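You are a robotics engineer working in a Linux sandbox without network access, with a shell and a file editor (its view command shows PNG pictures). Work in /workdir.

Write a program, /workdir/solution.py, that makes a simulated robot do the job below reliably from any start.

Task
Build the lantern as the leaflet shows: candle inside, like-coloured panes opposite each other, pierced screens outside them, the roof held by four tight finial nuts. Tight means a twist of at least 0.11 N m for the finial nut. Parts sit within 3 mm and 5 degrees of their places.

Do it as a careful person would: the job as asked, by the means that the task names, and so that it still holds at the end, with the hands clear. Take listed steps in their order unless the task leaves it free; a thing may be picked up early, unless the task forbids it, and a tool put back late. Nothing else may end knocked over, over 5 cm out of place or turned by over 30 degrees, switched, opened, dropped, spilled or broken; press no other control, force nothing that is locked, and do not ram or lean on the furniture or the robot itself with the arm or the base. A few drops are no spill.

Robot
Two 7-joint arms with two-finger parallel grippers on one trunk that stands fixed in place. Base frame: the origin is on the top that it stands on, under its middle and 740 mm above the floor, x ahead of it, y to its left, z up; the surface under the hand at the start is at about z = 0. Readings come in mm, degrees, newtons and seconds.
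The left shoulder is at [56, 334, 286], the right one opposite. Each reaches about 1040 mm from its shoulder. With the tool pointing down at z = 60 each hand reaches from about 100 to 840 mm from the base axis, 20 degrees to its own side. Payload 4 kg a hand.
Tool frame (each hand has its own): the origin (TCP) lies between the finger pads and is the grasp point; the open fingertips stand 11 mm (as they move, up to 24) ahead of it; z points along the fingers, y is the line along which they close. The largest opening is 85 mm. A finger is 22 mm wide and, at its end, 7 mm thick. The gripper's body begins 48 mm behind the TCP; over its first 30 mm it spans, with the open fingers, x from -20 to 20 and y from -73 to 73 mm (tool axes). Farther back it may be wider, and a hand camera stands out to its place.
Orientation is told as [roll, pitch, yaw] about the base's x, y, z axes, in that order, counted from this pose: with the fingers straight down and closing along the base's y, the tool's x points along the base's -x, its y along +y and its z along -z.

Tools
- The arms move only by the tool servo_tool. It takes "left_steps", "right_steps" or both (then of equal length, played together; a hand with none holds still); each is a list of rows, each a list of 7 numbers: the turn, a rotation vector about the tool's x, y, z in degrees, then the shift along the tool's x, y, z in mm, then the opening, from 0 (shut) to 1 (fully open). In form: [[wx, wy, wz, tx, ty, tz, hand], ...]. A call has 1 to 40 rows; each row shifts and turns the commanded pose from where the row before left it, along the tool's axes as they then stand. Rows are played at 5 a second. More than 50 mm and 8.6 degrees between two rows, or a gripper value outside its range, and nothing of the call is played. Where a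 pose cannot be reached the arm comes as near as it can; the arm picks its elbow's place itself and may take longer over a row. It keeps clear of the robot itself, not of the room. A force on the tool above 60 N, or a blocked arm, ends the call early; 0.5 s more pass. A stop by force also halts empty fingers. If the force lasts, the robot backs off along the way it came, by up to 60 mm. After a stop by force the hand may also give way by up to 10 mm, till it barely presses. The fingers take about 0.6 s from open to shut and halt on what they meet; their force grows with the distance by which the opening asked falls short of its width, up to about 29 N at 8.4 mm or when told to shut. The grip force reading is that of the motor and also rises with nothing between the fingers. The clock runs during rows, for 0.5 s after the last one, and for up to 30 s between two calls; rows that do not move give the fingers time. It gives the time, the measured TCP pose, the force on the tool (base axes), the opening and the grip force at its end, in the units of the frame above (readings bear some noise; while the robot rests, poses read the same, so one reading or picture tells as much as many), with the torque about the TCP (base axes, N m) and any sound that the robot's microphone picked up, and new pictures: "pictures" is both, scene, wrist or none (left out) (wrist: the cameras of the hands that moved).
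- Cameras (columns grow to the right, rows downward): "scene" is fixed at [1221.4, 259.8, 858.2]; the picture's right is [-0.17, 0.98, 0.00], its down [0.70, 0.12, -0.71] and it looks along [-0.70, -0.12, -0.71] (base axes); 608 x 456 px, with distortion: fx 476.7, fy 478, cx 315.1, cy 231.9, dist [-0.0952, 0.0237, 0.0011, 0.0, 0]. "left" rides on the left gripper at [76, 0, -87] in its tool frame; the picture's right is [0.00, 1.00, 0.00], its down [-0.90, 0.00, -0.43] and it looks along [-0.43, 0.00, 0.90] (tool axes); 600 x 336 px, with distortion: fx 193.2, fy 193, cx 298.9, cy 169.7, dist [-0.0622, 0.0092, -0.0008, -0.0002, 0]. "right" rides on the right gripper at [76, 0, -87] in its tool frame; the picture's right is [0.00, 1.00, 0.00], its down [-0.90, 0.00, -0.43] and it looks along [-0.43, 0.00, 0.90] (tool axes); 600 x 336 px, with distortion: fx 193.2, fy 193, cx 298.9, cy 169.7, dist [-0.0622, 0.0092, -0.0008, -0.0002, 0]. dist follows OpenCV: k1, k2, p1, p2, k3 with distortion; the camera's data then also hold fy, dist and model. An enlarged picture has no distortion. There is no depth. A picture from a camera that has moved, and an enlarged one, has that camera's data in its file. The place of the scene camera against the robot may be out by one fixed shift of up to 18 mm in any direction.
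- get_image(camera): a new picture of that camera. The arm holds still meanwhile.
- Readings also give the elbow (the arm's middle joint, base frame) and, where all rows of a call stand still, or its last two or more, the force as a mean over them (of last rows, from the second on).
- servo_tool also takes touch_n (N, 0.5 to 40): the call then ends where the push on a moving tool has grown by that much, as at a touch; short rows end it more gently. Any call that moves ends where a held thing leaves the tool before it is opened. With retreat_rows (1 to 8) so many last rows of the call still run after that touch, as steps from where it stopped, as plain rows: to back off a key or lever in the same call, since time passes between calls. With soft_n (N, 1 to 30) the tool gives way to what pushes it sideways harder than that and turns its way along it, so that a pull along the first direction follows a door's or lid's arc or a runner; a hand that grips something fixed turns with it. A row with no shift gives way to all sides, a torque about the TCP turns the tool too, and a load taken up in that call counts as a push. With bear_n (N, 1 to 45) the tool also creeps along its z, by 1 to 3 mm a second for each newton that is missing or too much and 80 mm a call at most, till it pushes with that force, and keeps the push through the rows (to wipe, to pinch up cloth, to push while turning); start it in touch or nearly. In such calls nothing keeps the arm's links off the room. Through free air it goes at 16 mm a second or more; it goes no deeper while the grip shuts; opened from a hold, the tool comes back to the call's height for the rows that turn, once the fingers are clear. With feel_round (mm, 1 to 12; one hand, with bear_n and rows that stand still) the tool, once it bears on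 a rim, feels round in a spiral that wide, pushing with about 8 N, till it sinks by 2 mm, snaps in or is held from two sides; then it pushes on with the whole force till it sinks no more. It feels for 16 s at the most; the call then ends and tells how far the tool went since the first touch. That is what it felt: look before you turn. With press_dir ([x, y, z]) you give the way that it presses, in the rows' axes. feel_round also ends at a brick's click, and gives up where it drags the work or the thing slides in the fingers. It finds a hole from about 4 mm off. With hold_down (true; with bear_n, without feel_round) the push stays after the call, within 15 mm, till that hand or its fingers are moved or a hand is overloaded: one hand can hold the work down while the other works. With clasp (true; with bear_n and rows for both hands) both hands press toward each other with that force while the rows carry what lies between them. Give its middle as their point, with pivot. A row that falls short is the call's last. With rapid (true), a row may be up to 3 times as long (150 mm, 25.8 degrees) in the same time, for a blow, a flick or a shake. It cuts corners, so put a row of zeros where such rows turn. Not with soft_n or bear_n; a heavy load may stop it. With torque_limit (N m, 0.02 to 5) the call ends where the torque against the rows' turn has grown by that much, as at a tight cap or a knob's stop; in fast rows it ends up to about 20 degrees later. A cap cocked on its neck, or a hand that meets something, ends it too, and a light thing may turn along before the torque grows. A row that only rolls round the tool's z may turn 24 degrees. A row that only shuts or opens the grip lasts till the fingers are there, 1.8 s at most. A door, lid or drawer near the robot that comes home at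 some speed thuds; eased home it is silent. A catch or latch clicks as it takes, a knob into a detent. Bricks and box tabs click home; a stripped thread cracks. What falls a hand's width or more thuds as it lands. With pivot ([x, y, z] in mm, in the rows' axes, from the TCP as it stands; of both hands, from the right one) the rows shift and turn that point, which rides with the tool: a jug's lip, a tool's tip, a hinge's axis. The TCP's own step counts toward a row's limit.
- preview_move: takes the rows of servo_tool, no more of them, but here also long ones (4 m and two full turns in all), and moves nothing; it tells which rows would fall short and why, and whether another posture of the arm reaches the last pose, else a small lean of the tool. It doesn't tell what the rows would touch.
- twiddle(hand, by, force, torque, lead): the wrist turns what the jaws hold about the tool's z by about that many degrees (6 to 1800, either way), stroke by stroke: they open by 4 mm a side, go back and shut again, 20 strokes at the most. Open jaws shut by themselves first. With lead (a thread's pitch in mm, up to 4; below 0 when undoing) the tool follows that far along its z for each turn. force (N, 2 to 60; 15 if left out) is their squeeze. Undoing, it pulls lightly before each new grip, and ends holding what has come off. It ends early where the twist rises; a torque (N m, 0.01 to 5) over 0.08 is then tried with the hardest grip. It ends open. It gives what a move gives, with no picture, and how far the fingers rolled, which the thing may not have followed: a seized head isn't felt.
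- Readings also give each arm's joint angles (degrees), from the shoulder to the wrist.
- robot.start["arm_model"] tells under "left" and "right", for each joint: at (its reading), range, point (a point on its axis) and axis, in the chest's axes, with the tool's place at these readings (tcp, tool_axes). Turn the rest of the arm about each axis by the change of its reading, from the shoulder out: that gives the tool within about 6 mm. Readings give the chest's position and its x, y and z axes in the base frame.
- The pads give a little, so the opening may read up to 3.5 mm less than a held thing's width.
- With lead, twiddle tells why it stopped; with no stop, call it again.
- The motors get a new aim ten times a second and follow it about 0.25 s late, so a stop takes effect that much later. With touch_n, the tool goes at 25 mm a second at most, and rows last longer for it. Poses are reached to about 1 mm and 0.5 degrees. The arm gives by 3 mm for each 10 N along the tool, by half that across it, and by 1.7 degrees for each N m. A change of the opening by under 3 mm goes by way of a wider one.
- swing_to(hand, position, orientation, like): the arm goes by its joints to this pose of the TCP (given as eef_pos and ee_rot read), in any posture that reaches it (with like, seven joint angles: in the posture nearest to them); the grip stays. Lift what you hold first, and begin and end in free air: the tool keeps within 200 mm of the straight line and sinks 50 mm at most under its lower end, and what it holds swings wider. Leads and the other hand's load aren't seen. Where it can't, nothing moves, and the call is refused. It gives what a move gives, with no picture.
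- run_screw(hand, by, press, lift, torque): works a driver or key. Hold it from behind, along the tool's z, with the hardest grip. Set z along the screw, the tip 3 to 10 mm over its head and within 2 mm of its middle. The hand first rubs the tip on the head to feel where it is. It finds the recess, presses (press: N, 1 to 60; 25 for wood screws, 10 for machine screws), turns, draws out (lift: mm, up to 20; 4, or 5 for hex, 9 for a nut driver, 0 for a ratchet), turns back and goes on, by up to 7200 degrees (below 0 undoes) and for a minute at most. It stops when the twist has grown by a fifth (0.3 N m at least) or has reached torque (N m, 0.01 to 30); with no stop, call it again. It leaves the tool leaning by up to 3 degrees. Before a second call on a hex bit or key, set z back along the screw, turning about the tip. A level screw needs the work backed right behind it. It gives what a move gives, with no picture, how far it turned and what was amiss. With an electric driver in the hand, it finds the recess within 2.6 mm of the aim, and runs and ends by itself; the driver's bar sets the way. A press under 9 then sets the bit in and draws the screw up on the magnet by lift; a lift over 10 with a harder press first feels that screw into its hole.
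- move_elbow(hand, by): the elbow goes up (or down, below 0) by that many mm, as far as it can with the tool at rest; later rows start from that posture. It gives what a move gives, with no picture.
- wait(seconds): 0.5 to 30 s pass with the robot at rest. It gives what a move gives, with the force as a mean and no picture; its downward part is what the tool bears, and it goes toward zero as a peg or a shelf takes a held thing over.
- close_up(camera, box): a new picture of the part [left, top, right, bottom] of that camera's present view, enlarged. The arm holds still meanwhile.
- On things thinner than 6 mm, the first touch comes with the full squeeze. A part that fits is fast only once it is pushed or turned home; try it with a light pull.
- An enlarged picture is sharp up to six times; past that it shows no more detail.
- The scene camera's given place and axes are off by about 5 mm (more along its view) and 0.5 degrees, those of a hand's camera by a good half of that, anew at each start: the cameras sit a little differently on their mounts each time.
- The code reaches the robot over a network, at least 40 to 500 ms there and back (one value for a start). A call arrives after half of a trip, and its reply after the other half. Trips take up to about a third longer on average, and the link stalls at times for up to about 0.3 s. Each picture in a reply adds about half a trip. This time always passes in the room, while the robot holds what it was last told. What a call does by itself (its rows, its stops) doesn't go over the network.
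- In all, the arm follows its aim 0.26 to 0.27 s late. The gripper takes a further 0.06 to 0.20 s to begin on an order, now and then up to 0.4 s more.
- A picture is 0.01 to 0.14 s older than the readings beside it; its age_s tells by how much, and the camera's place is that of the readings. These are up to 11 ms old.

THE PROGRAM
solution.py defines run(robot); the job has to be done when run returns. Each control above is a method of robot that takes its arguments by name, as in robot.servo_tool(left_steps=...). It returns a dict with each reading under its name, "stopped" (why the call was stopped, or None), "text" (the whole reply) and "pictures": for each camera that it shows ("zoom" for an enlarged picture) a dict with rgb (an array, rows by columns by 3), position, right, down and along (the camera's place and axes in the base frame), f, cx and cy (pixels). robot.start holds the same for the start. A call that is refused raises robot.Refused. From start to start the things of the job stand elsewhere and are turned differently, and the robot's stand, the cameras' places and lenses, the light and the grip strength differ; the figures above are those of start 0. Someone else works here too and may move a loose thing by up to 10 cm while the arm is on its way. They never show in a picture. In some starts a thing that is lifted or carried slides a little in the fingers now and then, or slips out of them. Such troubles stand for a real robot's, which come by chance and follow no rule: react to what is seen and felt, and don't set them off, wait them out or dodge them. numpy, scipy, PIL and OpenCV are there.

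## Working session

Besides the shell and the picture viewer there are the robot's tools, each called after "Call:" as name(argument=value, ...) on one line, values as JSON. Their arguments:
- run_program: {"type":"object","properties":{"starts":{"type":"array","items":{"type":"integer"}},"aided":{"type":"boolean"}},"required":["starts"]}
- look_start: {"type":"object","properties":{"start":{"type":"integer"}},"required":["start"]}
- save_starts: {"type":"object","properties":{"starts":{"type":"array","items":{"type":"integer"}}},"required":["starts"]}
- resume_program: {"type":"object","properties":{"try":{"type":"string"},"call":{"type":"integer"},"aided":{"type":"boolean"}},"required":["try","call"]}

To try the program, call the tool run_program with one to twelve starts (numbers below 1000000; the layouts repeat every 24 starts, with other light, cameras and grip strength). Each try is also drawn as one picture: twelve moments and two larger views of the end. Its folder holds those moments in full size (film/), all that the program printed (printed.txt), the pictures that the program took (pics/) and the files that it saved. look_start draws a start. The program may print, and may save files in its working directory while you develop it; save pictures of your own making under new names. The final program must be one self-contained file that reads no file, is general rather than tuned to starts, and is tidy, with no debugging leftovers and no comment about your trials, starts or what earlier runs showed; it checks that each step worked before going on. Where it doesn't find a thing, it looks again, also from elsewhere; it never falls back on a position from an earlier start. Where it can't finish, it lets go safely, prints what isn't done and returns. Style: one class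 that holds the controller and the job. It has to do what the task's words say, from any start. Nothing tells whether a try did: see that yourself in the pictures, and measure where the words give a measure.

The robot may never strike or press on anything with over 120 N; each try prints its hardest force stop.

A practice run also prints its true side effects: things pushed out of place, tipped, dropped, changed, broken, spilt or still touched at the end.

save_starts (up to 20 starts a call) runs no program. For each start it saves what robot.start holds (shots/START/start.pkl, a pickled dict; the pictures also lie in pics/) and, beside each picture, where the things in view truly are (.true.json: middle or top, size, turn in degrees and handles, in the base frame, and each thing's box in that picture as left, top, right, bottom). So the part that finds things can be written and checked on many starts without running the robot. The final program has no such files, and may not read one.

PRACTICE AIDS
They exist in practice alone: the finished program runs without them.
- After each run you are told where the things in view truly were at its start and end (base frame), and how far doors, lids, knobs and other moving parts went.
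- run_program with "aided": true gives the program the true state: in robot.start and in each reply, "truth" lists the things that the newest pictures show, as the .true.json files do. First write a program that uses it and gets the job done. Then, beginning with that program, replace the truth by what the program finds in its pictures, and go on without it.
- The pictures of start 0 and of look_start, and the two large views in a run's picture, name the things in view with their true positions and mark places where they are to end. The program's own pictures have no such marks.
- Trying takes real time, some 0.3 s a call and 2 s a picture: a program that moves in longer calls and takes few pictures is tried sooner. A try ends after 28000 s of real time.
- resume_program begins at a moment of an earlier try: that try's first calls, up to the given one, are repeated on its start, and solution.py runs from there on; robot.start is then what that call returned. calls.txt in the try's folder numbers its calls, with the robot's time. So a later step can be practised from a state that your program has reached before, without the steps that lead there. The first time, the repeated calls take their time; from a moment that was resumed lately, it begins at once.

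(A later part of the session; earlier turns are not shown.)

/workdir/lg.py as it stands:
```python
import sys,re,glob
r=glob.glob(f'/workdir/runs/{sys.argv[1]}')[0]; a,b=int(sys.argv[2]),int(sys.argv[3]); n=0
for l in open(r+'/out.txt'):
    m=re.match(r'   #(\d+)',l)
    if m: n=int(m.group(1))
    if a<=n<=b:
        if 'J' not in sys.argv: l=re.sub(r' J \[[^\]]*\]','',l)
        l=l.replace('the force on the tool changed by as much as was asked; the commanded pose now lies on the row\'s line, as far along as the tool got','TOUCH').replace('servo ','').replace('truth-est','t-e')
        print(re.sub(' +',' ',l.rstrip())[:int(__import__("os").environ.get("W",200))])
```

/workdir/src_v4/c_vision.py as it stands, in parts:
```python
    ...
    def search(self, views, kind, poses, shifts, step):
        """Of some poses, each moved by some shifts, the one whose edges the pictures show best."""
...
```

Call:
run_program(starts=[12,13,14,15,16,17], aided=true)

```text
start 12: the program ran to its end; ended at 235 s after 127 calls; force stops 0; side effects: none; picture: runs/026_start12/film.png
truly, at the start (base frame, mm): lantern frame middle [307.0, 173.0, 80.0], turned 25.0 degrees; pierced screen middle [222.0, -201.0, 70.0], turned -46.0 degrees; pierced screen middle [260.0, -165.0, 70.0], turned -46.0 degrees; pierced screen middle [297.0, -128.0, 70.0], turned -46.0 degrees; pierced screen middle [334.0, -92.0, 70.0], turned -46.0 degrees; orange pane middle [132.0, -107.0, 70.0], turned -46.0 degrees; purple pane middle [170.0, -71.0, 70.0], turned -46.0 degrees; orange pane middle [207.0, -34.0, 70.0], turned -46.0 degrees; purple pane middle [244.0, 2.0, 70.0], turned -46.0 degrees; pillar candle middle [684.0, 481.0, 43.0], turned 93.0 degrees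; lantern roof middle [544.0, 272.0, 48.0], turned -134.0 degrees; finial nut middle [454.0, 22.0, 15.0], turned -172.0 degrees; finial nut middle [686.0, 97.0, 15.0], turned -136.0 degrees; finial nut middle [735.0, 158.0, 15.0], turned 176.0 degrees; finial nut middle [787.0, 260.0, 23.0], turned 1.0 degrees; lantern leaflet middle [441.0, 531.0, 133.0], turned 31.0 degrees
truly, at the end (base frame, mm): lantern frame middle [307.0, 173.0, 80.0], turned 25.0 degrees; pierced screen middle [223.0, -200.0, 70.0], turned -46.0 degrees; pierced screen middle [260.0, -163.0, 70.0], turned -46.0 degrees; pierced screen middle [298.0, -127.0, 70.0], turned -46.0 degrees; pierced screen middle [335.0, -91.0, 70.0], turned -46.0 degrees; orange pane middle [131.0, 38.0, 18.0], turned -2.0 degrees; purple pane middle [317.0, 185.0, 58.0], turned -95.0 degrees; orange pane middle [163.0, 273.0, 2.0], turned 76.0 degrees; purple pane middle [260.0, 152.0, 80.0], turned -65.0 degrees; pillar candle middle [684.0, 481.0, 43.0], turned 93.0 degrees; lantern roof middle [544.0, 272.0, 48.0], turned -134.0 degrees; finial nut middle [454.0, 22.0, 15.0], turned -172.0 degrees; finial nut middle [686.0, 97.0, 15.0], turned -136.0 degrees; finial nut middle [735.0, 158.0, 15.0], turned 176.0 degrees; finial nut middle [787.0, 260.0, 23.0], turned 1.0 degrees; lantern leaflet middle [441.0, 531.0, 133.0], turned 31.0 degrees
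DROP 68 orange pane (np.int64(19), 20) rack [ 317.7 -206.9   -6. ] frame [-90.  150.7] tilt 90 [0.0, 3.0]
DROP 88 orange pane (np.int64(6), 19) rack [169.4 -22.   10. ] frame [-215.6  -50.3] tilt 90 [0.0, 36.0]
DROP 127 purple pane (np.int64(13), 14) rack [ 147.6 -257.2   50. ] frame [13.3  6.5] tilt 52 [18.0, 98.0]
   #126 235s servo r [241.1, -92.9, 382.3] [0.0, -0.2, -127.1] o 85.1 F [-0.1, -0.2, -0.2] J [48 -2 -4 95  0 88  1] 127 calls

start 13: the program ran to its end; ended at 353 s after 166 calls; force stops 0; side effects: none; picture: runs/026_start13/film.png
truly, at the start (base frame, mm): lantern frame middle [385.0, 108.0, 80.0], turned 129.0 degrees; pierced screen middle [273.0, -236.0, 70.0], turned -42.0 degrees; pierced screen middle [308.0, -197.0, 70.0], turned -42.0 degrees; pierced screen middle [343.0, -159.0, 70.0], turned -42.0 degrees; pierced screen middle [378.0, -120.0, 70.0], turned -42.0 degrees; orange pane middle [178.0, -147.0, 70.0], turned -42.0 degrees; purple pane middle [213.0, -109.0, 70.0], turned -42.0 degrees; orange pane middle [248.0, -70.0, 70.0], turned -42.0 degrees; purple pane middle [283.0, -32.0, 70.0], turned -42.0 degrees; pillar candle middle [696.0, 410.0, 43.0], turned 176.0 degrees; lantern roof middle [586.0, 260.0, 48.0], turned -137.0 degrees; finial nut middle [553.0, 1.0, 15.0], turned 168.0 degrees; finial nut middle [643.0, 31.0, 15.0], turned -65.0 degrees; finial nut middle [759.0, 122.0, 11.0], turned 39.0 degrees; finial nut middle [722.0, 307.0, 23.0], turned 153.0 degrees; lantern leaflet middle [470.0, 523.0, 133.0], turned 62.0 degrees
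truly, at the end (base frame, mm): lantern frame middle [385.0, 108.0, 80.0], turned 129.0 degrees; pierced screen middle [273.0, -235.0, 70.0], turned -42.0 degrees; pierced screen middle [308.0, -197.0, 70.0], turned -42.0 degrees; pierced screen middle [349.0, 55.0, 85.0], turned -60.0 degrees; pierced screen middle [349.0, 154.0, 80.0], turned -141.0 degrees; orange pane middle [315.0, 38.0, 28.0], turned -165.0 degrees; purple pane middle [424.0, 140.0, 80.0], turned -51.0 degrees; orange pane middle [341.0, -17.0, 18.0], turned 35.0 degrees; purple pane middle [345.0, 77.0, 87.0], turned -51.0 degrees; pillar candle middle [696.0, 410.0, 43.0], turned 176.0 degrees; lantern roof middle [586.0, 260.0, 48.0], turned -137.0 degrees; finial nut middle [553.0, 1.0, 15.0], turned 168.0 degrees; finial nut middle [643.0, 31.0, 15.0], turned -65.0 degrees; finial nut middle [759.0, 122.0, 11.0], turned 39.0 degrees; finial nut middle [722.0, 307.0, 23.0], turned 153.0 degrees; lantern leaflet middle [470.0, 523.0, 133.0], turned 62.0 degrees
DROP 69 orange pane (np.int64(11), 18) rack [  32.6 -128.2   11. ] frame [-113.1  -71. ] tilt 86 [0.0, 38.0]
DROP 89 orange pane (np.int64(17), 18) rack [  89.8 -150.1   19. ] frame [-99.7 -11.2] tilt 85 [18.0, 37.0]
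   #165 353s servo r [292.9, -136.3, 383.5] [-0.3, -0.1, -140.1] o 85.3 F [0.4, -0.2, -0.8] J [52 -2 12 94  0 88  0] 166 calls

start 14: the program ran to its end; ended at 315 s after 147 calls; force stops 0; side effects: none; picture: runs/026_start14/film.png
truly, at the start (base frame, mm): lantern frame middle [352.0, 130.0, 80.0], turned 123.0 degrees; pierced screen middle [253.0, -228.0, 70.0], turned -53.0 degrees; pierced screen middle [295.0, -196.0, 70.0], turned -53.0 degrees; pierced screen middle [336.0, -165.0, 70.0], turned -53.0 degrees; pierced screen middle [378.0, -134.0, 70.0], turned -53.0 degrees; orange pane middle [176.0, -123.0, 70.0], turned -53.0 degrees; purple pane middle [217.0, -92.0, 70.0], turned -53.0 degrees; orange pane middle [258.0, -61.0, 70.0], turned -53.0 degrees; purple pane middle [300.0, -29.0, 70.0], turned -53.0 degrees; pillar candle middle [737.0, 432.0, 43.0], turned -118.0 degrees; lantern roof middle [565.0, 194.0, 48.0], turned 141.0 degrees; finial nut middle [650.0, 69.0, 23.0], turned -57.0 degrees; finial nut middle [685.0, 86.0, 23.0], turned 41.0 degrees; finial nut middle [761.0, 137.0, 23.0], turned 42.0 degrees; finial nut middle [768.0, 369.0, 15.0], turned 46.0 degrees; lantern sheet board middle [277.0, -128.0, 15.0], turned 37.0 degrees
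truly, at the end (base frame, mm): lantern frame middle [352.0, 130.0, 80.0], turned 123.0 degrees; pierced screen middle [253.0, -228.0, 70.0], turned -53.0 degrees; pierced screen middle [294.0, -196.0, 70.0], turned -53.0 degrees; pierced screen middle [336.0, -165.0, 70.0], turned -53.0 degrees; pierced screen middle [351.0, -5.0, 65.0], turned -19.0 degrees; orange pane middle [438.0, 186.0, 33.0], turned -51.0 degrees; purple pane middle [308.0, 28.0, 64.0], turned -38.0 degrees; orange pane middle [324.0, 173.0, 80.0], turned -147.0 degrees; purple pane middle [309.0, 103.0, 80.0], turned -57.0 degrees; pillar candle middle [737.0, 432.0, 43.0], turned -118.0 degrees; lantern roof middle [565.0, 194.0, 48.0], turned 141.0 degrees; finial nut middle [650.0, 69.0, 23.0], turned -57.0 degrees; finial nut middle [685.0, 86.0, 23.0], turned 41.0 degrees; finial nut middle [761.0, 137.0, 23.0], turned 42.0 degrees; finial nut middle [768.0, 369.0, 15.0], turned 46.0 degrees; lantern leaflet middle [466.0, 479.0, 133.0], turned 55.0 degrees
DROP 88 orange pane (np.int64(15), 17) rack [ 157.3 -316.7   25. ] frame [102.9   0.3] tilt 102 [-1.0, 67.0]
DROP 127 purple pane (np.int64(8), 14) rack [ 100.1 -121.6   57. ] frame [-89.  -68.9] tilt 24 [8.0, 122.0]
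DROP 147 screen (np.int64(8), 18) rack [  55.4 -133.3   57. ] frame [ -74.6 -112.8] tilt 25 [8.0, 122.0]
   #146 314s servo r [279.6, -123.3, 382.6] [0.0, 0.0, -136.4] o 85.3 F [0.0, -0.6, 0.6] J [43 -2  0 94  0 87  1] 147 calls

start 15: the program ran to its end; ended at 421 s after 204 calls; force stops 0; side effects: none; picture: runs/026_start15/film.png
truly, at the start (base frame, mm): lantern frame middle [395.0, 110.0, 80.0], turned -65.0 degrees; pierced screen middle [277.0, -240.0, 70.0], turned -44.0 degrees; pierced screen middle [314.0, -203.0, 70.0], turned -44.0 degrees; pierced screen middle [350.0, -166.0, 70.0], turned -44.0 degrees; pierced screen middle [387.0, -129.0, 70.0], turned -44.0 degrees; orange pane middle [185.0, -148.0, 70.0], turned -44.0 degrees; purple pane middle [222.0, -111.0, 70.0], turned -44.0 degrees; orange pane middle [258.0, -74.0, 70.0], turned -44.0 degrees; purple pane middle [295.0, -37.0, 70.0], turned -44.0 degrees; pillar candle middle [729.0, 418.0, 43.0], turned -106.0 degrees; lantern roof middle [565.0, 243.0, 48.0], turned -135.0 degrees; finial nut middle [624.0, 153.0, 23.0], turned -58.0 degrees; finial nut middle [716.0, 165.0, 23.0], turned -125.0 degrees; finial nut middle [699.0, 210.0, 23.0], turned 106.0 degrees; finial nut middle [834.0, 249.0, 15.0], turned 59.0 degrees; lantern leaflet middle [482.0, 511.0, 133.0], turned 48.0 degrees
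truly, at the end (base frame, mm): lantern frame middle [395.0, 110.0, 80.0], turned -65.0 degrees; pierced screen middle [446.0, -17.0, 1.0], turned 27.0 degrees; pierced screen middle [419.0, 58.0, 80.0], turned -155.0 degrees; pierced screen middle [342.0, 86.0, 80.0], turned -65.0 degrees; orange pane middle [115.0, -190.0, 6.0], turned -52.0 degrees; purple pane middle [297.0, 1.0, 24.0], turned -44.0 degrees; orange pane middle [374.0, 156.0, 80.0], turned -155.0 degrees; purple pane middle [349.0, 88.0, 80.0], turned -65.0 degrees; pillar candle middle [729.0, 418.0, 43.0], turned -106.0 degrees; lantern roof middle [565.0, 243.0, 48.0], turned -135.0 degrees; finial nut middle [624.0, 153.0, 23.0], turned -58.0 degrees; finial nut middle [716.0, 165.0, 23.0], turned -125.0 degrees; finial nut middle [699.0, 210.0, 23.0], turned 106.0 degrees; finial nut middle [834.0, 249.0, 15.0], turned 59.0 degrees; lantern leaflet middle [482.0, 511.0, 133.0], turned 48.0 degrees; lantern sheet board middle [285.0, -140.0, 15.0], turned 45.0 degrees
DROP 88 orange pane (np.int64(3), 20) rack [ 84.  156.3  -2. ] frame [-378.9 -155.5] tilt 94 [0.0, 13.0]
DROP 127 purple pane (np.int64(7), 14) rack [  92.9 -106.7   16. ] frame [-135.4  -56.2] tilt 112 [0.0, 48.0]
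DROP 204 screen (np.int64(12), 16) rack [ -26.5 -199.6   -7. ] frame [  -7.3 -136.4] tilt 90 [0.0, 2.0]
   #203 421s servo r [298.9, -136.3, 384.5] [0.1, 0.0, -141.1] o 85.1 F [0.1, 0.5, 0.1] J [116  -8  69  95   7  88  -9] 204 calls

start 16: the program ran to its end; ended at 330 s after 147 calls; force stops 0; side effects: none; picture: runs/026_start16/film.png
truly, at the start (base frame, mm): lantern frame middle [365.0, 124.0, 80.0], turned 169.0 degrees; pierced screen middle [278.0, -244.0, 70.0], turned -40.0 degrees; pierced screen middle [312.0, -204.0, 70.0], turned -40.0 degrees; pierced screen middle [346.0, -165.0, 70.0], turned -40.0 degrees; pierced screen middle [379.0, -125.0, 70.0], turned -40.0 degrees; orange pane middle [180.0, -159.0, 70.0], turned -40.0 degrees; purple pane middle [214.0, -119.0, 70.0], turned -40.0 degrees; orange pane middle [247.0, -80.0, 70.0], turned -40.0 degrees; purple pane middle [281.0, -40.0, 70.0], turned -40.0 degrees; pillar candle middle [683.0, 328.0, 51.0], turned 152.0 degrees; lantern roof middle [573.0, 233.0, 48.0], turned -135.0 degrees; finial nut middle [553.0, 25.0, 15.0], turned -71.0 degrees; finial nut middle [597.0, -12.0, 15.0], turned 180.0 degrees; finial nut middle [688.0, 190.0, 23.0], turned -159.0 degrees; finial nut middle [750.0, 257.0, 23.0], turned 138.0 degrees; lantern leaflet middle [504.0, 502.0, 133.0], turned 46.0 degrees
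truly, at the end (base frame, mm): lantern frame middle [365.0, 124.0, 80.0], turned 169.0 degrees; pierced screen middle [280.0, -242.0, 70.0], turned -41.0 degrees; pierced screen middle [313.0, -202.0, 70.0], turned -41.0 degrees; pierced screen middle [347.0, -163.0, 70.0], turned -41.0 degrees; pierced screen middle [483.0, -30.0, 1.0], turned -47.0 degrees; orange pane middle [377.0, -81.0, 21.0], turned -131.0 degrees; purple pane middle [216.0, -118.0, 70.0], turned -41.0 degrees; orange pane middle [315.0, 133.0, 80.0], turned -101.0 degrees; purple pane middle [356.0, 74.0, 80.0], turned 169.0 degrees; pillar candle middle [683.0, 328.0, 51.0], turned 152.0 degrees; lantern roof middle [573.0, 233.0, 48.0], turned -135.0 degrees; finial nut middle [553.0, 25.0, 15.0], turned -71.0 degrees; finial nut middle [597.0, -12.0, 15.0], turned 180.0 degrees; finial nut middle [688.0, 190.0, 23.0], turned -159.0 degrees; finial nut middle [750.0, 257.0, 23.0], turned 138.0 degrees; lantern leaflet middle [504.0, 502.0, 133.0], turned 46.0 degrees
DROP 88 orange pane (np.int64(8), 14) rack [-34.9 -58.2  40. ] frame [-243.8  -27.5] tilt 90 [8.0, 89.0]
DROP 147 screen (np.int64(6), 13) rack [ -80.3 -218.    -7. ] frame [-127.3 -145.6] tilt 90 [0.0, 2.0]
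   #146 329s servo r [283.2, -131.9, 382.7] [0.0, -0.3, -138.3] o 85.3 F [-0.9, -0.3, -0.1] J [64 -3 22 95  1 88 -1] 147 calls

start 17: the program ran to its end; ended at 416 s after 204 calls; force stops 0; side effects: none; picture: runs/026_start17/film.png
truly, at the start (base frame, mm): lantern frame middle [360.0, 137.0, 80.0], turned 81.0 degrees; pierced screen middle [262.0, -240.0, 70.0], turned -43.0 degrees; pierced screen middle [298.0, -202.0, 70.0], turned -43.0 degrees; pierced screen middle [333.0, -164.0, 70.0], turned -43.0 degrees; pierced screen middle [368.0, -126.0, 70.0], turned -43.0 degrees; orange pane middle [168.0, -151.0, 70.0], turned -43.0 degrees; purple pane middle [203.0, -113.0, 70.0], turned -43.0 degrees; orange pane middle [239.0, -75.0, 70.0], turned -43.0 degrees; purple pane middle [274.0, -37.0, 70.0], turned -43.0 degrees; pillar candle middle [697.0, 322.0, 51.0], turned 144.0 degrees; lantern roof middle [568.0, 244.0, 48.0], turned -136.0 degrees; finial nut middle [716.0, 61.0, 15.0], turned -66.0 degrees; finial nut middle [756.0, 94.0, 15.0], turned -3.0 degrees; finial nut middle [744.0, 211.0, 23.0], turned 67.0 degrees; finial nut middle [731.0, 273.0, 23.0], turned -72.0 degrees; lantern sheet board middle [268.0, -138.0, 15.0], turned 47.0 degrees
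truly, at the end (base frame, mm): lantern frame middle [360.0, 137.0, 80.0], turned 81.0 degrees; pierced screen middle [307.0, 41.0, 56.0], turned -140.0 degrees; pierced screen middle [417.0, 127.0, 80.0], turned -99.0 degrees; pierced screen middle [406.0, -16.0, 1.0], turned 15.0 degrees; pierced screen middle [302.0, 148.0, 80.0], turned -99.0 degrees; orange pane middle [409.0, 130.0, 80.0], turned -99.0 degrees; purple pane middle [368.0, 188.0, 80.0], turned 171.0 degrees; orange pane middle [265.0, 250.0, 2.0], turned -53.0 degrees; purple pane middle [352.0, 88.0, 80.0], turned 171.0 degrees; pillar candle middle [697.0, 322.0, 51.0], turned 144.0 degrees; lantern roof middle [568.0, 244.0, 48.0], turned -136.0 degrees; finial nut middle [716.0, 61.0, 15.0], turned -66.0 degrees; finial nut middle [756.0, 94.0, 15.0], turned -3.0 degrees; finial nut middle [744.0, 211.0, 23.0], turned 67.0 degrees; finial nut middle [731.0, 273.0, 23.0], turned -72.0 degrees; lantern leaflet middle [497.0, 494.0, 133.0], turned 53.0 degrees
DROP 69 orange pane (np.int64(11), 12) rack [ 176.9 -237.2  169. ] frame [ 8.2 59.1] tilt 58 [106.0, 248.0]
DROP 165 screen (np.int64(7), 25) rack [ -15.5 -184.1   -7. ] frame [-143.5  -70.7] tilt 90 [0.0, 2.0]
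DROP 204 screen (np.int64(14), 24) rack [  95.5 -157.3   48. ] frame [-103.2   36.3] tilt 27 [0.0, 112.0]
   #203 416s servo r [277.0, -125.8, 381.4] [-0.2, 0.0, -136.6] o 85.3 F [-0.8, 0.7, -0.5] J [136  16 116  96 -15  91  25] 204 calls
```

```bash
cd /workdir && cat > /tmp/s1.py <<'E'
import glob,re
tot=0
for f in sorted(glob.glob('/workdir/runs/0[12][0-9]*/out.txt')):
    if int(f.split('/')[3][:3])<19 or '026_' in f: continue
    T=open(f).read(); ev=[]
    for blk in T.split('STEP ')[1:]:
        if blk.startswith('set_sheet'):
            tot+=1
            k=blk[12:18]
            if 'slipped' in blk: ev.append(k+':OUT'); continue
            lo=re.findall(r'lower (-?[\d.]+)',blk)
            m=re.search(r'lower -[\d.]+\n   #\d+ \d+s servo r \[.*?, .*?, (.*?)\]',blk)
            if m and k!='screen' and abs(float(m[1])-124)>2.5: ev.append(f'{k}:{float(m[1])-124:.0f}')
            if len(lo)>1: ev.append(k+':lower'+','.join(lo))
        else:
            ev+= [f'{a}:{b}' for a,b in re.findall(r'regard (\w+) slid ([\d.]+)',blk) if float(b)>2.5]
            ev+= [a+':OUT' for a in re.findall(r'the (\w+) slipped',blk)]
    if ev: print(f.split('/')[3],' '.join(ev))
print(tot)
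E
python3 /tmp/s1.py
```

```text
019_start1 orange:6 purple:10
019_start10 purple:9 purple:7
019_start13 purple:7
019_start14 orange:7 orange:lower36.9,37.0,37.5,37.0,37.7,29.3
019_start17 purple:7 purple:7
019_start2 orange:7 purple:lower14.2,14.3,14.1,14.4,36.2
019_start3 orange:7 orange:lower4.0,9.6,9.8,9.8,31.7 orange:OUT
019_start5 orange:8 orange:8 purple:7 purple:8 nut:OUT
020_start12 nut:OUT
020_start4 candle:9.9 candle:8.0
021_start14 nut:4.3
021_start8 nut:OUT
022_start14 purple:23 nut:3.8 nut:OUT
022_start18 candle:7.3 candle:5.4 nut:OUT
022_start2 candle:3.9 candle:2.8 orange:4 orange:lower8.3,-4.8
022_start20 screen:lower12.8,-5.0
022_start21 orange:18 orange:OUT
022_start23 orange:-4 purple:OUT purple:lower9.1,9.2,-5.2 nut:OUT
022_start3 candle:5.4 candle:8.0 candle:11.5 purple:5 screen:lower8.9,-4.8 screen:lower9.3,-4.6
022_start4 candle:7.6 candle:6.9 candle:5.8 candle:14.9
022_start5 candle:17.7 candle:9.4 candle:8.6 orange:-3 orange:lower8.5,9.2,-5.0
022_start6 candle:12.1 candle:3.8 orange:lower8.8,8.8,-6.1 purple:3 purple:4 nut:2.7
022_start7 candle:8.5 candle:7.5 nut:OUT
022_start9 candle:15.1 purple:lower8.4,-3.8 screen:lower8.7,9.3,-5.2 screen:lower9.1,-4.7 nut:7.3
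023_start24 screen:lower9.3,11.2,-4.8
023_start25 orange:lower9.1,-4.9
023_start27 orange:5 nut:OUT
023_start28 orange:3
023_start31 purple:4 purple:4
023_start32 nut:3.9 nut:28.9 nut:OUT
023_start34 orange:lower9.0,-4.9 screen:lower8.9,-5.0
023_start35 screen:lower9.0,-6.1 nut:4.4
023_start38 orange:6 purple:3
023_start45 purple:9 roof:OUT
024_start25 nut:3.1
024_start27 nut:OUT nut:OUT nut:4.8
024_start29 candle:4.7 candle:3.4
024_start30 candle:4.8 nut:OUT nut:OUT nut:OUT
024_start32 nut:OUT nut:OUT nut:OUT nut:OUT
024_start37 nut:OUT nut:OUT nut:OUT nut:4.1 nut:OUT nut:OUT
025_start48 purple:6 screen:lower8.6,8.6,9.2,-4.1 roof:3.0
025_start49 orange:5 screen:lower9.9,9.1,-4.4 roof:OUT nut:OUT
025_start50 screen:lower14.8,-4.4 nut:3.5
025_start51 screen:OUT
025_start54 candle:5.8 orange:lower9.3,-3.4
025_start55 orange:5 orange:lower9.1,11.3,-5.8 screen:lower9.1,8.2,-4.1
025_start56 candle:5.4 orange:5 purple:4
025_start57 candle:4.3 orange:lower9.3,-4.8 nut:6.3
025_start58 orange:20 orange:lower30.6,30.7,29.9,-6.2 nut:OUT nut:OUT nut:OUT
025_start59 nut:OUT
364
```

```bash
cd /workdir && cat > /tmp/s2.py <<'E'
import glob,re
for f in sorted(glob.glob('/workdir/runs/02[35]*/out.txt')):
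    T=open(f).read()
    for blk in T.split('STEP ')[1:]:
        if blk.startswith('set_sheet') and len(re.findall(r'lower (-?[\d.]+)',blk))>1:
            print('==',f.split('/')[3],blk.split('\n')[0])
            for l in blk.split('\n'):
                if 'HELD' in l or 'frame truth' in l or 'confirm frame' in l or 'lower' in l or ('stopped' in l and 'o 0.0' not in l): print(re.sub(' +',' ',re.sub(r' J \[.*','',l))[:130])
E
python3 /tmp/s2.py | head -120
```

```text
== 023_start24 set_sheet ['screen', 0] # 143 cpu 24
 HELD screen truth-est [ 0.4 -0.1 -0.1] yaw 0.3 tilt 0 0.2
 confirm frame True [0.3 0.6 0. ]
 frame truth-est [-0.6 -0.3 0. ] yaw -0.5 tilt 0 0.0
 #155 328s servo r [317.6, 165.7, 246.6] [-0.1, 0.2, -106.3] o 2.5 F [-0.3, -0.5, -0.1]
 lower 9.3
 HELD screen truth-est [ 0.1 -0.2 0.3] yaw 0.3 tilt 0 0.2
 confirm frame True [ 0.2 -0. 0. ]
 frame truth-est [-0.8 -0.2 0. ] yaw -0.6 tilt 0 0.0
 #160 339s servo r [318.7, 164.1, 248.5] [-0.1, 0.2, -106.3] o 2.5 F [-0.3, -0.7, 0.2]
 lower 11.2
 HELD screen truth-est [-0.1 -0.1 -0.4] yaw 0.3 tilt 0 0.2
 confirm frame True [-0.2 0.1 0. ]
 frame truth-est [-0.6 -0.4 0. ] yaw -0.6 tilt 0 0.0
 lower -4.8
== 023_start25 set_sheet ['orange pane', 0] # 80 cpu 24
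 HELD orange pane truth-est [-0.2 0.4 -0.2] yaw -0.4 tilt 0 0.2
 confirm frame True [1.1 0.2 0. ]
 frame truth-est [-0.3 0.4 0. ] yaw -0.2 tilt 0 0.0
 #92 186s servo r [334.4, 92.9, 248.2] [0.0, 0.3, -127.6] o 3.4 F [-0.9, -0.7, 1.1]
 lower 9.1
 HELD orange pane truth-est [-0.3 0.1 -0. ] yaw -0.4 tilt 0 0.2
 confirm frame True [-0.3 0.4 0. ]
 frame truth-est [-0.1 -0. 0. ] yaw -0.1 tilt 0 0.0
 lower -4.9
 #103 213s servo r [335.0, 92.5, 165.7] [-0.1, 0.2, -128.0] o 0.2 F [-0.4, -0.4, 0.1]
== 023_start34 set_sheet ['orange pane', 180] # 86 cpu 21
 HELD orange pane truth-est [-0. -0.6 -0.6] yaw 0.1 tilt 0 0.3
 confirm frame True [0.3 0.7 0. ]
 frame truth-est [-0.4 -0.3 0. ] yaw 0.1 tilt 0 0.0
 #98 244s servo r [496.8, 9.9, 248.0] [0.0, 0.1, -125.1] o 3.0 F [0.0, -0.4, -0.5]
 lower 9.0
 HELD orange pane truth-est [0.8 0.2 0.5] yaw 0.1 tilt 0 0.3
 confirm frame True [-0.5 -0.1 0. ]
 frame truth-est [ 0.1 -0.2 0. ] yaw 0.2 tilt 0 0.0
 lower -4.9
== 023_start34 set_sheet ['screen', 0] # 148 cpu 25
 HELD screen truth-est [0.1 0. 0.5] yaw 0.0 tilt 0 0.1
 confirm frame True [0. 0.1 0. ]
 frame truth-est [ 0. -0.2 0. ] yaw 0.2 tilt 0 0.0
 #160 412s servo r [407.7, 72.4, 247.5] [-0.1, -0.2, -124.9] o 2.4 F [0.2, 0.8, -0.7]
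 lower 8.9
 HELD screen truth-est [ 0.8 -0.2 0.5] yaw 0.0 tilt 0 0.1
 confirm frame True [ 0.2 -0.2 0. ]
 frame truth-est [-0.2 -0.1 0. ] yaw 0.2 tilt 0 0.0
 lower -5.0
 #171 443s servo r [408.4, 71.8, 165.8] [-0.2, 0.1, -125.3] o 0.1 F [0.0, -0.3, 0.9]
== 023_start35 set_sheet ['screen', 180] # 181 cpu 27
 HELD screen truth-est [ 0.5 -0.4 -0.1] yaw 0.1 tilt 0 0.4
 confirm frame True [-0.1 -0.3 0. ]
 frame truth-est [-0.5 0.1 0. ] yaw -0.1 tilt 0 0.0
 #193 410s servo r [509.8, -47.8, 248.7] [0.4, 0.3, -147.1] o 2.6 F [-0.4, 0.4, 0.0]
 lower 9.0
 HELD screen truth-est [ 0.1 -0.1 0.5] yaw -0.0 tilt 0 0.3
 confirm frame True [0. 0.4 0. ]
 frame truth-est [-0.5 -0.3 0. ] yaw -0.1 tilt 0 0.0
 lower -6.1
== 025_start48 set_sheet ['screen', 0] # 188 cpu 38
 confirm frame True [ 0.4 -0.3 0. ]
 #200 421s servo r [317.2, 166.0, 245.7] [0.1, 0.5, -106.8] o 2.4 F [0.2, -1.1, -0.1]
 lower 8.6
 confirm frame True [ 0.1 -0. 0. ]
 #205 432s servo r [318.1, 165.6, 245.7] [0.0, 0.5, -106.8] o 2.4 F [0.4, -0.5, -1.2]
 lower 8.6
 confirm frame True [-0.1 -0.1 0. ]
 #210 444s servo r [316.3, 166.4, 246.3] [0.1, 0.5, -106.8] o 2.4 F [0.0, -0.6, -0.8]
 lower 9.2
 confirm frame True [ 0.1 -0.2 0. ]
 lower -4.1
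 #221 471s servo r [316.4, 164.6, 165.5] [-0.2, 0.1, -106.8] o 0.3 F [-0.9, -1.3, 1.1]
== 025_start49 set_sheet ['screen', 0] # 149 cpu 26
 confirm frame True [-0. 0.2 0. ]
 #161 342s servo r [329.5, 97.6, 248.4] [-0.3, -0.1, -128.0] o 2.2 F [0.8, -1.2, -0.7]
 lower 9.9
 confirm frame True [ 0.1 -0.4 0. ]
 #166 352s servo r [329.9, 96.9, 247.6] [-0.1, -0.5, -127.9] o 2.2 F [0.2, 0.1, -0.2]
 lower 9.1
 confirm frame True [0.2 0.2 0. ]
 lower -4.4
 #177 379s servo r [328.3, 98.1, 165.7] [0.0, -0.3, -128.0] o 0.1 F [0.2, -0.6, 1.0]
== 025_start50 set_sheet ['screen', 270] # 214 cpu 31
 confirm frame True [0.3 0.1 0. ]
 #226 513s servo r [410.6, 176.2, 254.7] [0.1, -0.2, -58.8] o 2.5 F [0.5, -0.2, 0.5]
 lower 14.8
 confirm frame True [ 0. -0.2 0. ]
 lower -4.4
== 025_start54 set_sheet ['orange pane', 180] # 101 cpu 23
 confirm frame True [0.2 0.1 0. ]
 #113 271s servo r [390.7, 63.9, 248.3] [0.0, 0.4, -161.1] o 3.4 F [-0.6, 0.6, -0.1]
 lower 9.3
 confirm frame True [0.4 0.1 0. ]
 lower -3.4
== 025_start55 set_sheet ['orange pane', 180] # 99 cpu 22
 confirm frame True [0.2 0.1 0. ]
 #111 244s servo r [469.1, -7.2, 247.0] [0.0, 0.4, -162.0] o 2.9 F [0.3, 0.2, -0.8]
 lower 9.1
 confirm frame True [-0.1 0.1 0. ]
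 #116 255s servo r [469.9, -8.9, 249.2] [0.0, 0.3, -162.0] o 2.9 F [0.2, -0.1, 1.0]
 lower 11.3
 confirm frame True [ 0.3 -0.1 0. ]
 lower -5.8
== 025_start55 set_sheet ['screen', 0] # 166 cpu 27
 confirm frame True [-0. -0.5 0. ]
 #178 400s servo r [436.5, 96.7, 246.2] [0.2, 0.0, -161.8] o 2.3 F [-1.4, -0.7, -0.4]
 lower 9.1
 confirm frame True [-0. 0.2 0. ]
 #183 412s servo r [436.1, 96.4, 245.3] [0.2, 0.0, -162.3] o 2.3 F [0.8, -0.3, -0.6]
 lower 8.2
 confirm frame True [ 0.1 -0.1 0. ]
 lower -4.1
 #194 439s servo r [434.7, 98.8, 165.8] [0.0, -0.1, -162.1] o 0.1 F [0.6, 0.8, 0.9]
== 025_start57 set_sheet ['orange pane', 0] # 82 cpu 21
 confirm frame True [ 0.5 -0.1 0. ]
 #94 190s servo r [457.2, -9.1, 248.1] [0.0, 0.2, -101.2] o 3.1 F [-0.2, 0.4, 0.8]
 lower 9.3
 confirm frame True [-0. -0.1 0. ]
 lower -4.8
== 025_start58 set_sheet ['orange pane', 0] # 71 cpu 20
 confirm frame True [0.5 0. 0. ]
 #83 158s servo r [411.8, 68.1, 269.6] [-0.2, 0.2, -125.3] o 3.3 F [0.4, -0.1, -0.1]
```

```bash
cd /workdir && W=170 python3 lg.py 025_start52 286 312 | grep -v "^ match"; echo; W=170 python3 lg.py 025_start59 326 337 | grep -v "^ match"
```

```text
 #286 837s l [440.8, 399.0, 376.2] [-0.2, -0.1, -179.9] o 0.2 F [1.3, 0.0, 0.1]
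 #287 840s swing l [439.8, 399.6, 375.4] [-0.2, -0.2, -179.8] o 0.2 F [-0.1, 0.2, -0.4]
STEP set_nut [] # 287 cpu 42
 #288 843s l [550.7, 125.6, 299.0] [0.1, 0.1, 157.3] o 85.1 F [-0.9, -0.4, -0.6]
 #290 846s l [592.1, 313.6, 299.0] [0.1, 0.2, 178.2] o 85.1 F [-0.4, -0.2, -0.2]
 inspect left nut True [675.5 198.1 8. ] y0.0 t0.0
 choose nut ('take tw-45 lean0 hold', '[ 0. 0. 24.] y180.0 t180.0', False) 0.1s
 #292 853s l [675.9, 197.4, 93.8] [0.0, -0.1, 109.8] o 35.1 F [-0.5, -0.4, 0.4]
 confirm nut True [0.1 0. 0. ]
 #294 854s l [676.0, 197.7, 85.2] [0.0, 0.0, 109.8] o 35.1 F [0.8, -0.2, 0.4]
 #295 858s l [675.5, 197.9, 31.8] [0.0, -0.1, 109.8] o 35.1 F [-0.2, 0.0, 0.3]
 #296 860s l [675.5, 197.8, 31.9] [0.0, -0.1, 109.8] o 0.0 F [-0.8, -0.1, 0.3]
 #297 862s l [675.5, 197.8, 31.8] [0.0, -0.1, 109.8] o 34.8 F [-0.2, 0.6, 0.1]
 #298 864s l [676.0, 197.9, 92.2] [-0.1, 0.0, 110.3] o 34.8 F [-0.4, -0.5, -0.2]
nut 2: the fingers missed the nut
 #299 868s l [439.2, 399.9, 374.4] [0.4, 0.2, 180.0] o 34.8 F [-0.4, -0.5, 0.3]
 #300 870s r [340.7, -369.2, 373.4] [-0.2, -0.2, -179.9] o 0.0 F [-1.0, -0.4, 0.2]
STEP set_nut [] # 300 cpu 46
 #301 873s l [542.5, 128.4, 297.1] [0.0, 0.2, 157.2] o 85.3 F [-0.6, -0.4, -0.5]
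 #303 876s l [582.6, 318.2, 296.6] [0.2, 0.1, 178.6] o 85.3 F [0.7, -0.5, 0.6]
 inspect left nut False [675.6 198.2 8. ] y110.0 t0.0
STEP sweep ['left'] # 304 cpu 47
 #305 879s l [649.6, 219.2, 379.2] [0.0, 2.1, 169.4] o 85.3 F [-0.2, -0.2, 0.2]
 #307 882s l [579.7, 286.6, 381.6] [0.3, 0.3, 175.3] o 85.3 F [0.0, 0.1, -0.2]
 #309 884s l [513.2, 218.0, 382.1] [-0.1, 0.1, 166.1] o 85.3 F [-0.6, 0.7, 0.2]
 #311 886s l [578.2, 150.7, 382.2] [0.0, 0.1, 161.2] o 85.3 F [0.5, 0.3, -0.3]

 #326 848s l [656.7, 364.5, 297.7] [0.0, 0.0, -176.8] o 84.5 F [0.1, -0.1, 0.9]
 inspect left nut True [754.9 251.3 8. ] y0.0 t0.0
 choose nut ('take tw-47 lean0 hold', '[ 0. 0. 24.] y180.0 t180.0', False) 0.1s
 #328 853s l [755.2, 250.9, 255.3] [-6.2, 4.5, 120.3] o 35.2 F [0.3, 0.2, 0.0]
 #329 854s move_ l [755.1, 251.0, 255.5] [-6.3, 4.5, 120.3] o 35.2 F [-0.1, 0.1, -0.3] left hand out of reach, approached as far as the arm can: row 1
 #330 856s l [755.1, 250.2, 92.8] [0.4, -0.1, 120.1] o 35.2 F [-0.2, -0.2, -0.6]
 confirm nut True [0.2 0.1 0. ]
 #332 857s l [754.9, 251.0, 84.8] [0.4, -0.1, 120.1] o 35.2 F [0.4, 0.2, -0.8]
 #333 861s l [754.7, 250.3, 31.2] [-0.1, -0.1, 120.1] o 35.2 F [-0.5, 0.1, 0.6]
 #334 862s l [754.8, 249.9, 31.7] [-0.1, 0.0, 120.1] o 0.0 F [-0.5, -1.5, 2.4]
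 #335 864s l [754.7, 249.9, 31.0] [0.0, 0.0, 120.1] o 34.7 F [0.3, -0.2, 1.3]
 #336 866s l [754.8, 251.3, 91.5] [-0.1, 0.0, 120.1] o 34.7 F [-0.5, -0.4, -0.6]
nut 2: the fingers missed the nut
 #337 870s l [439.2, 402.6, 373.7] [0.3, 0.2, 179.8] o 34.7 F [0.5, 0.0, -0.8]
```

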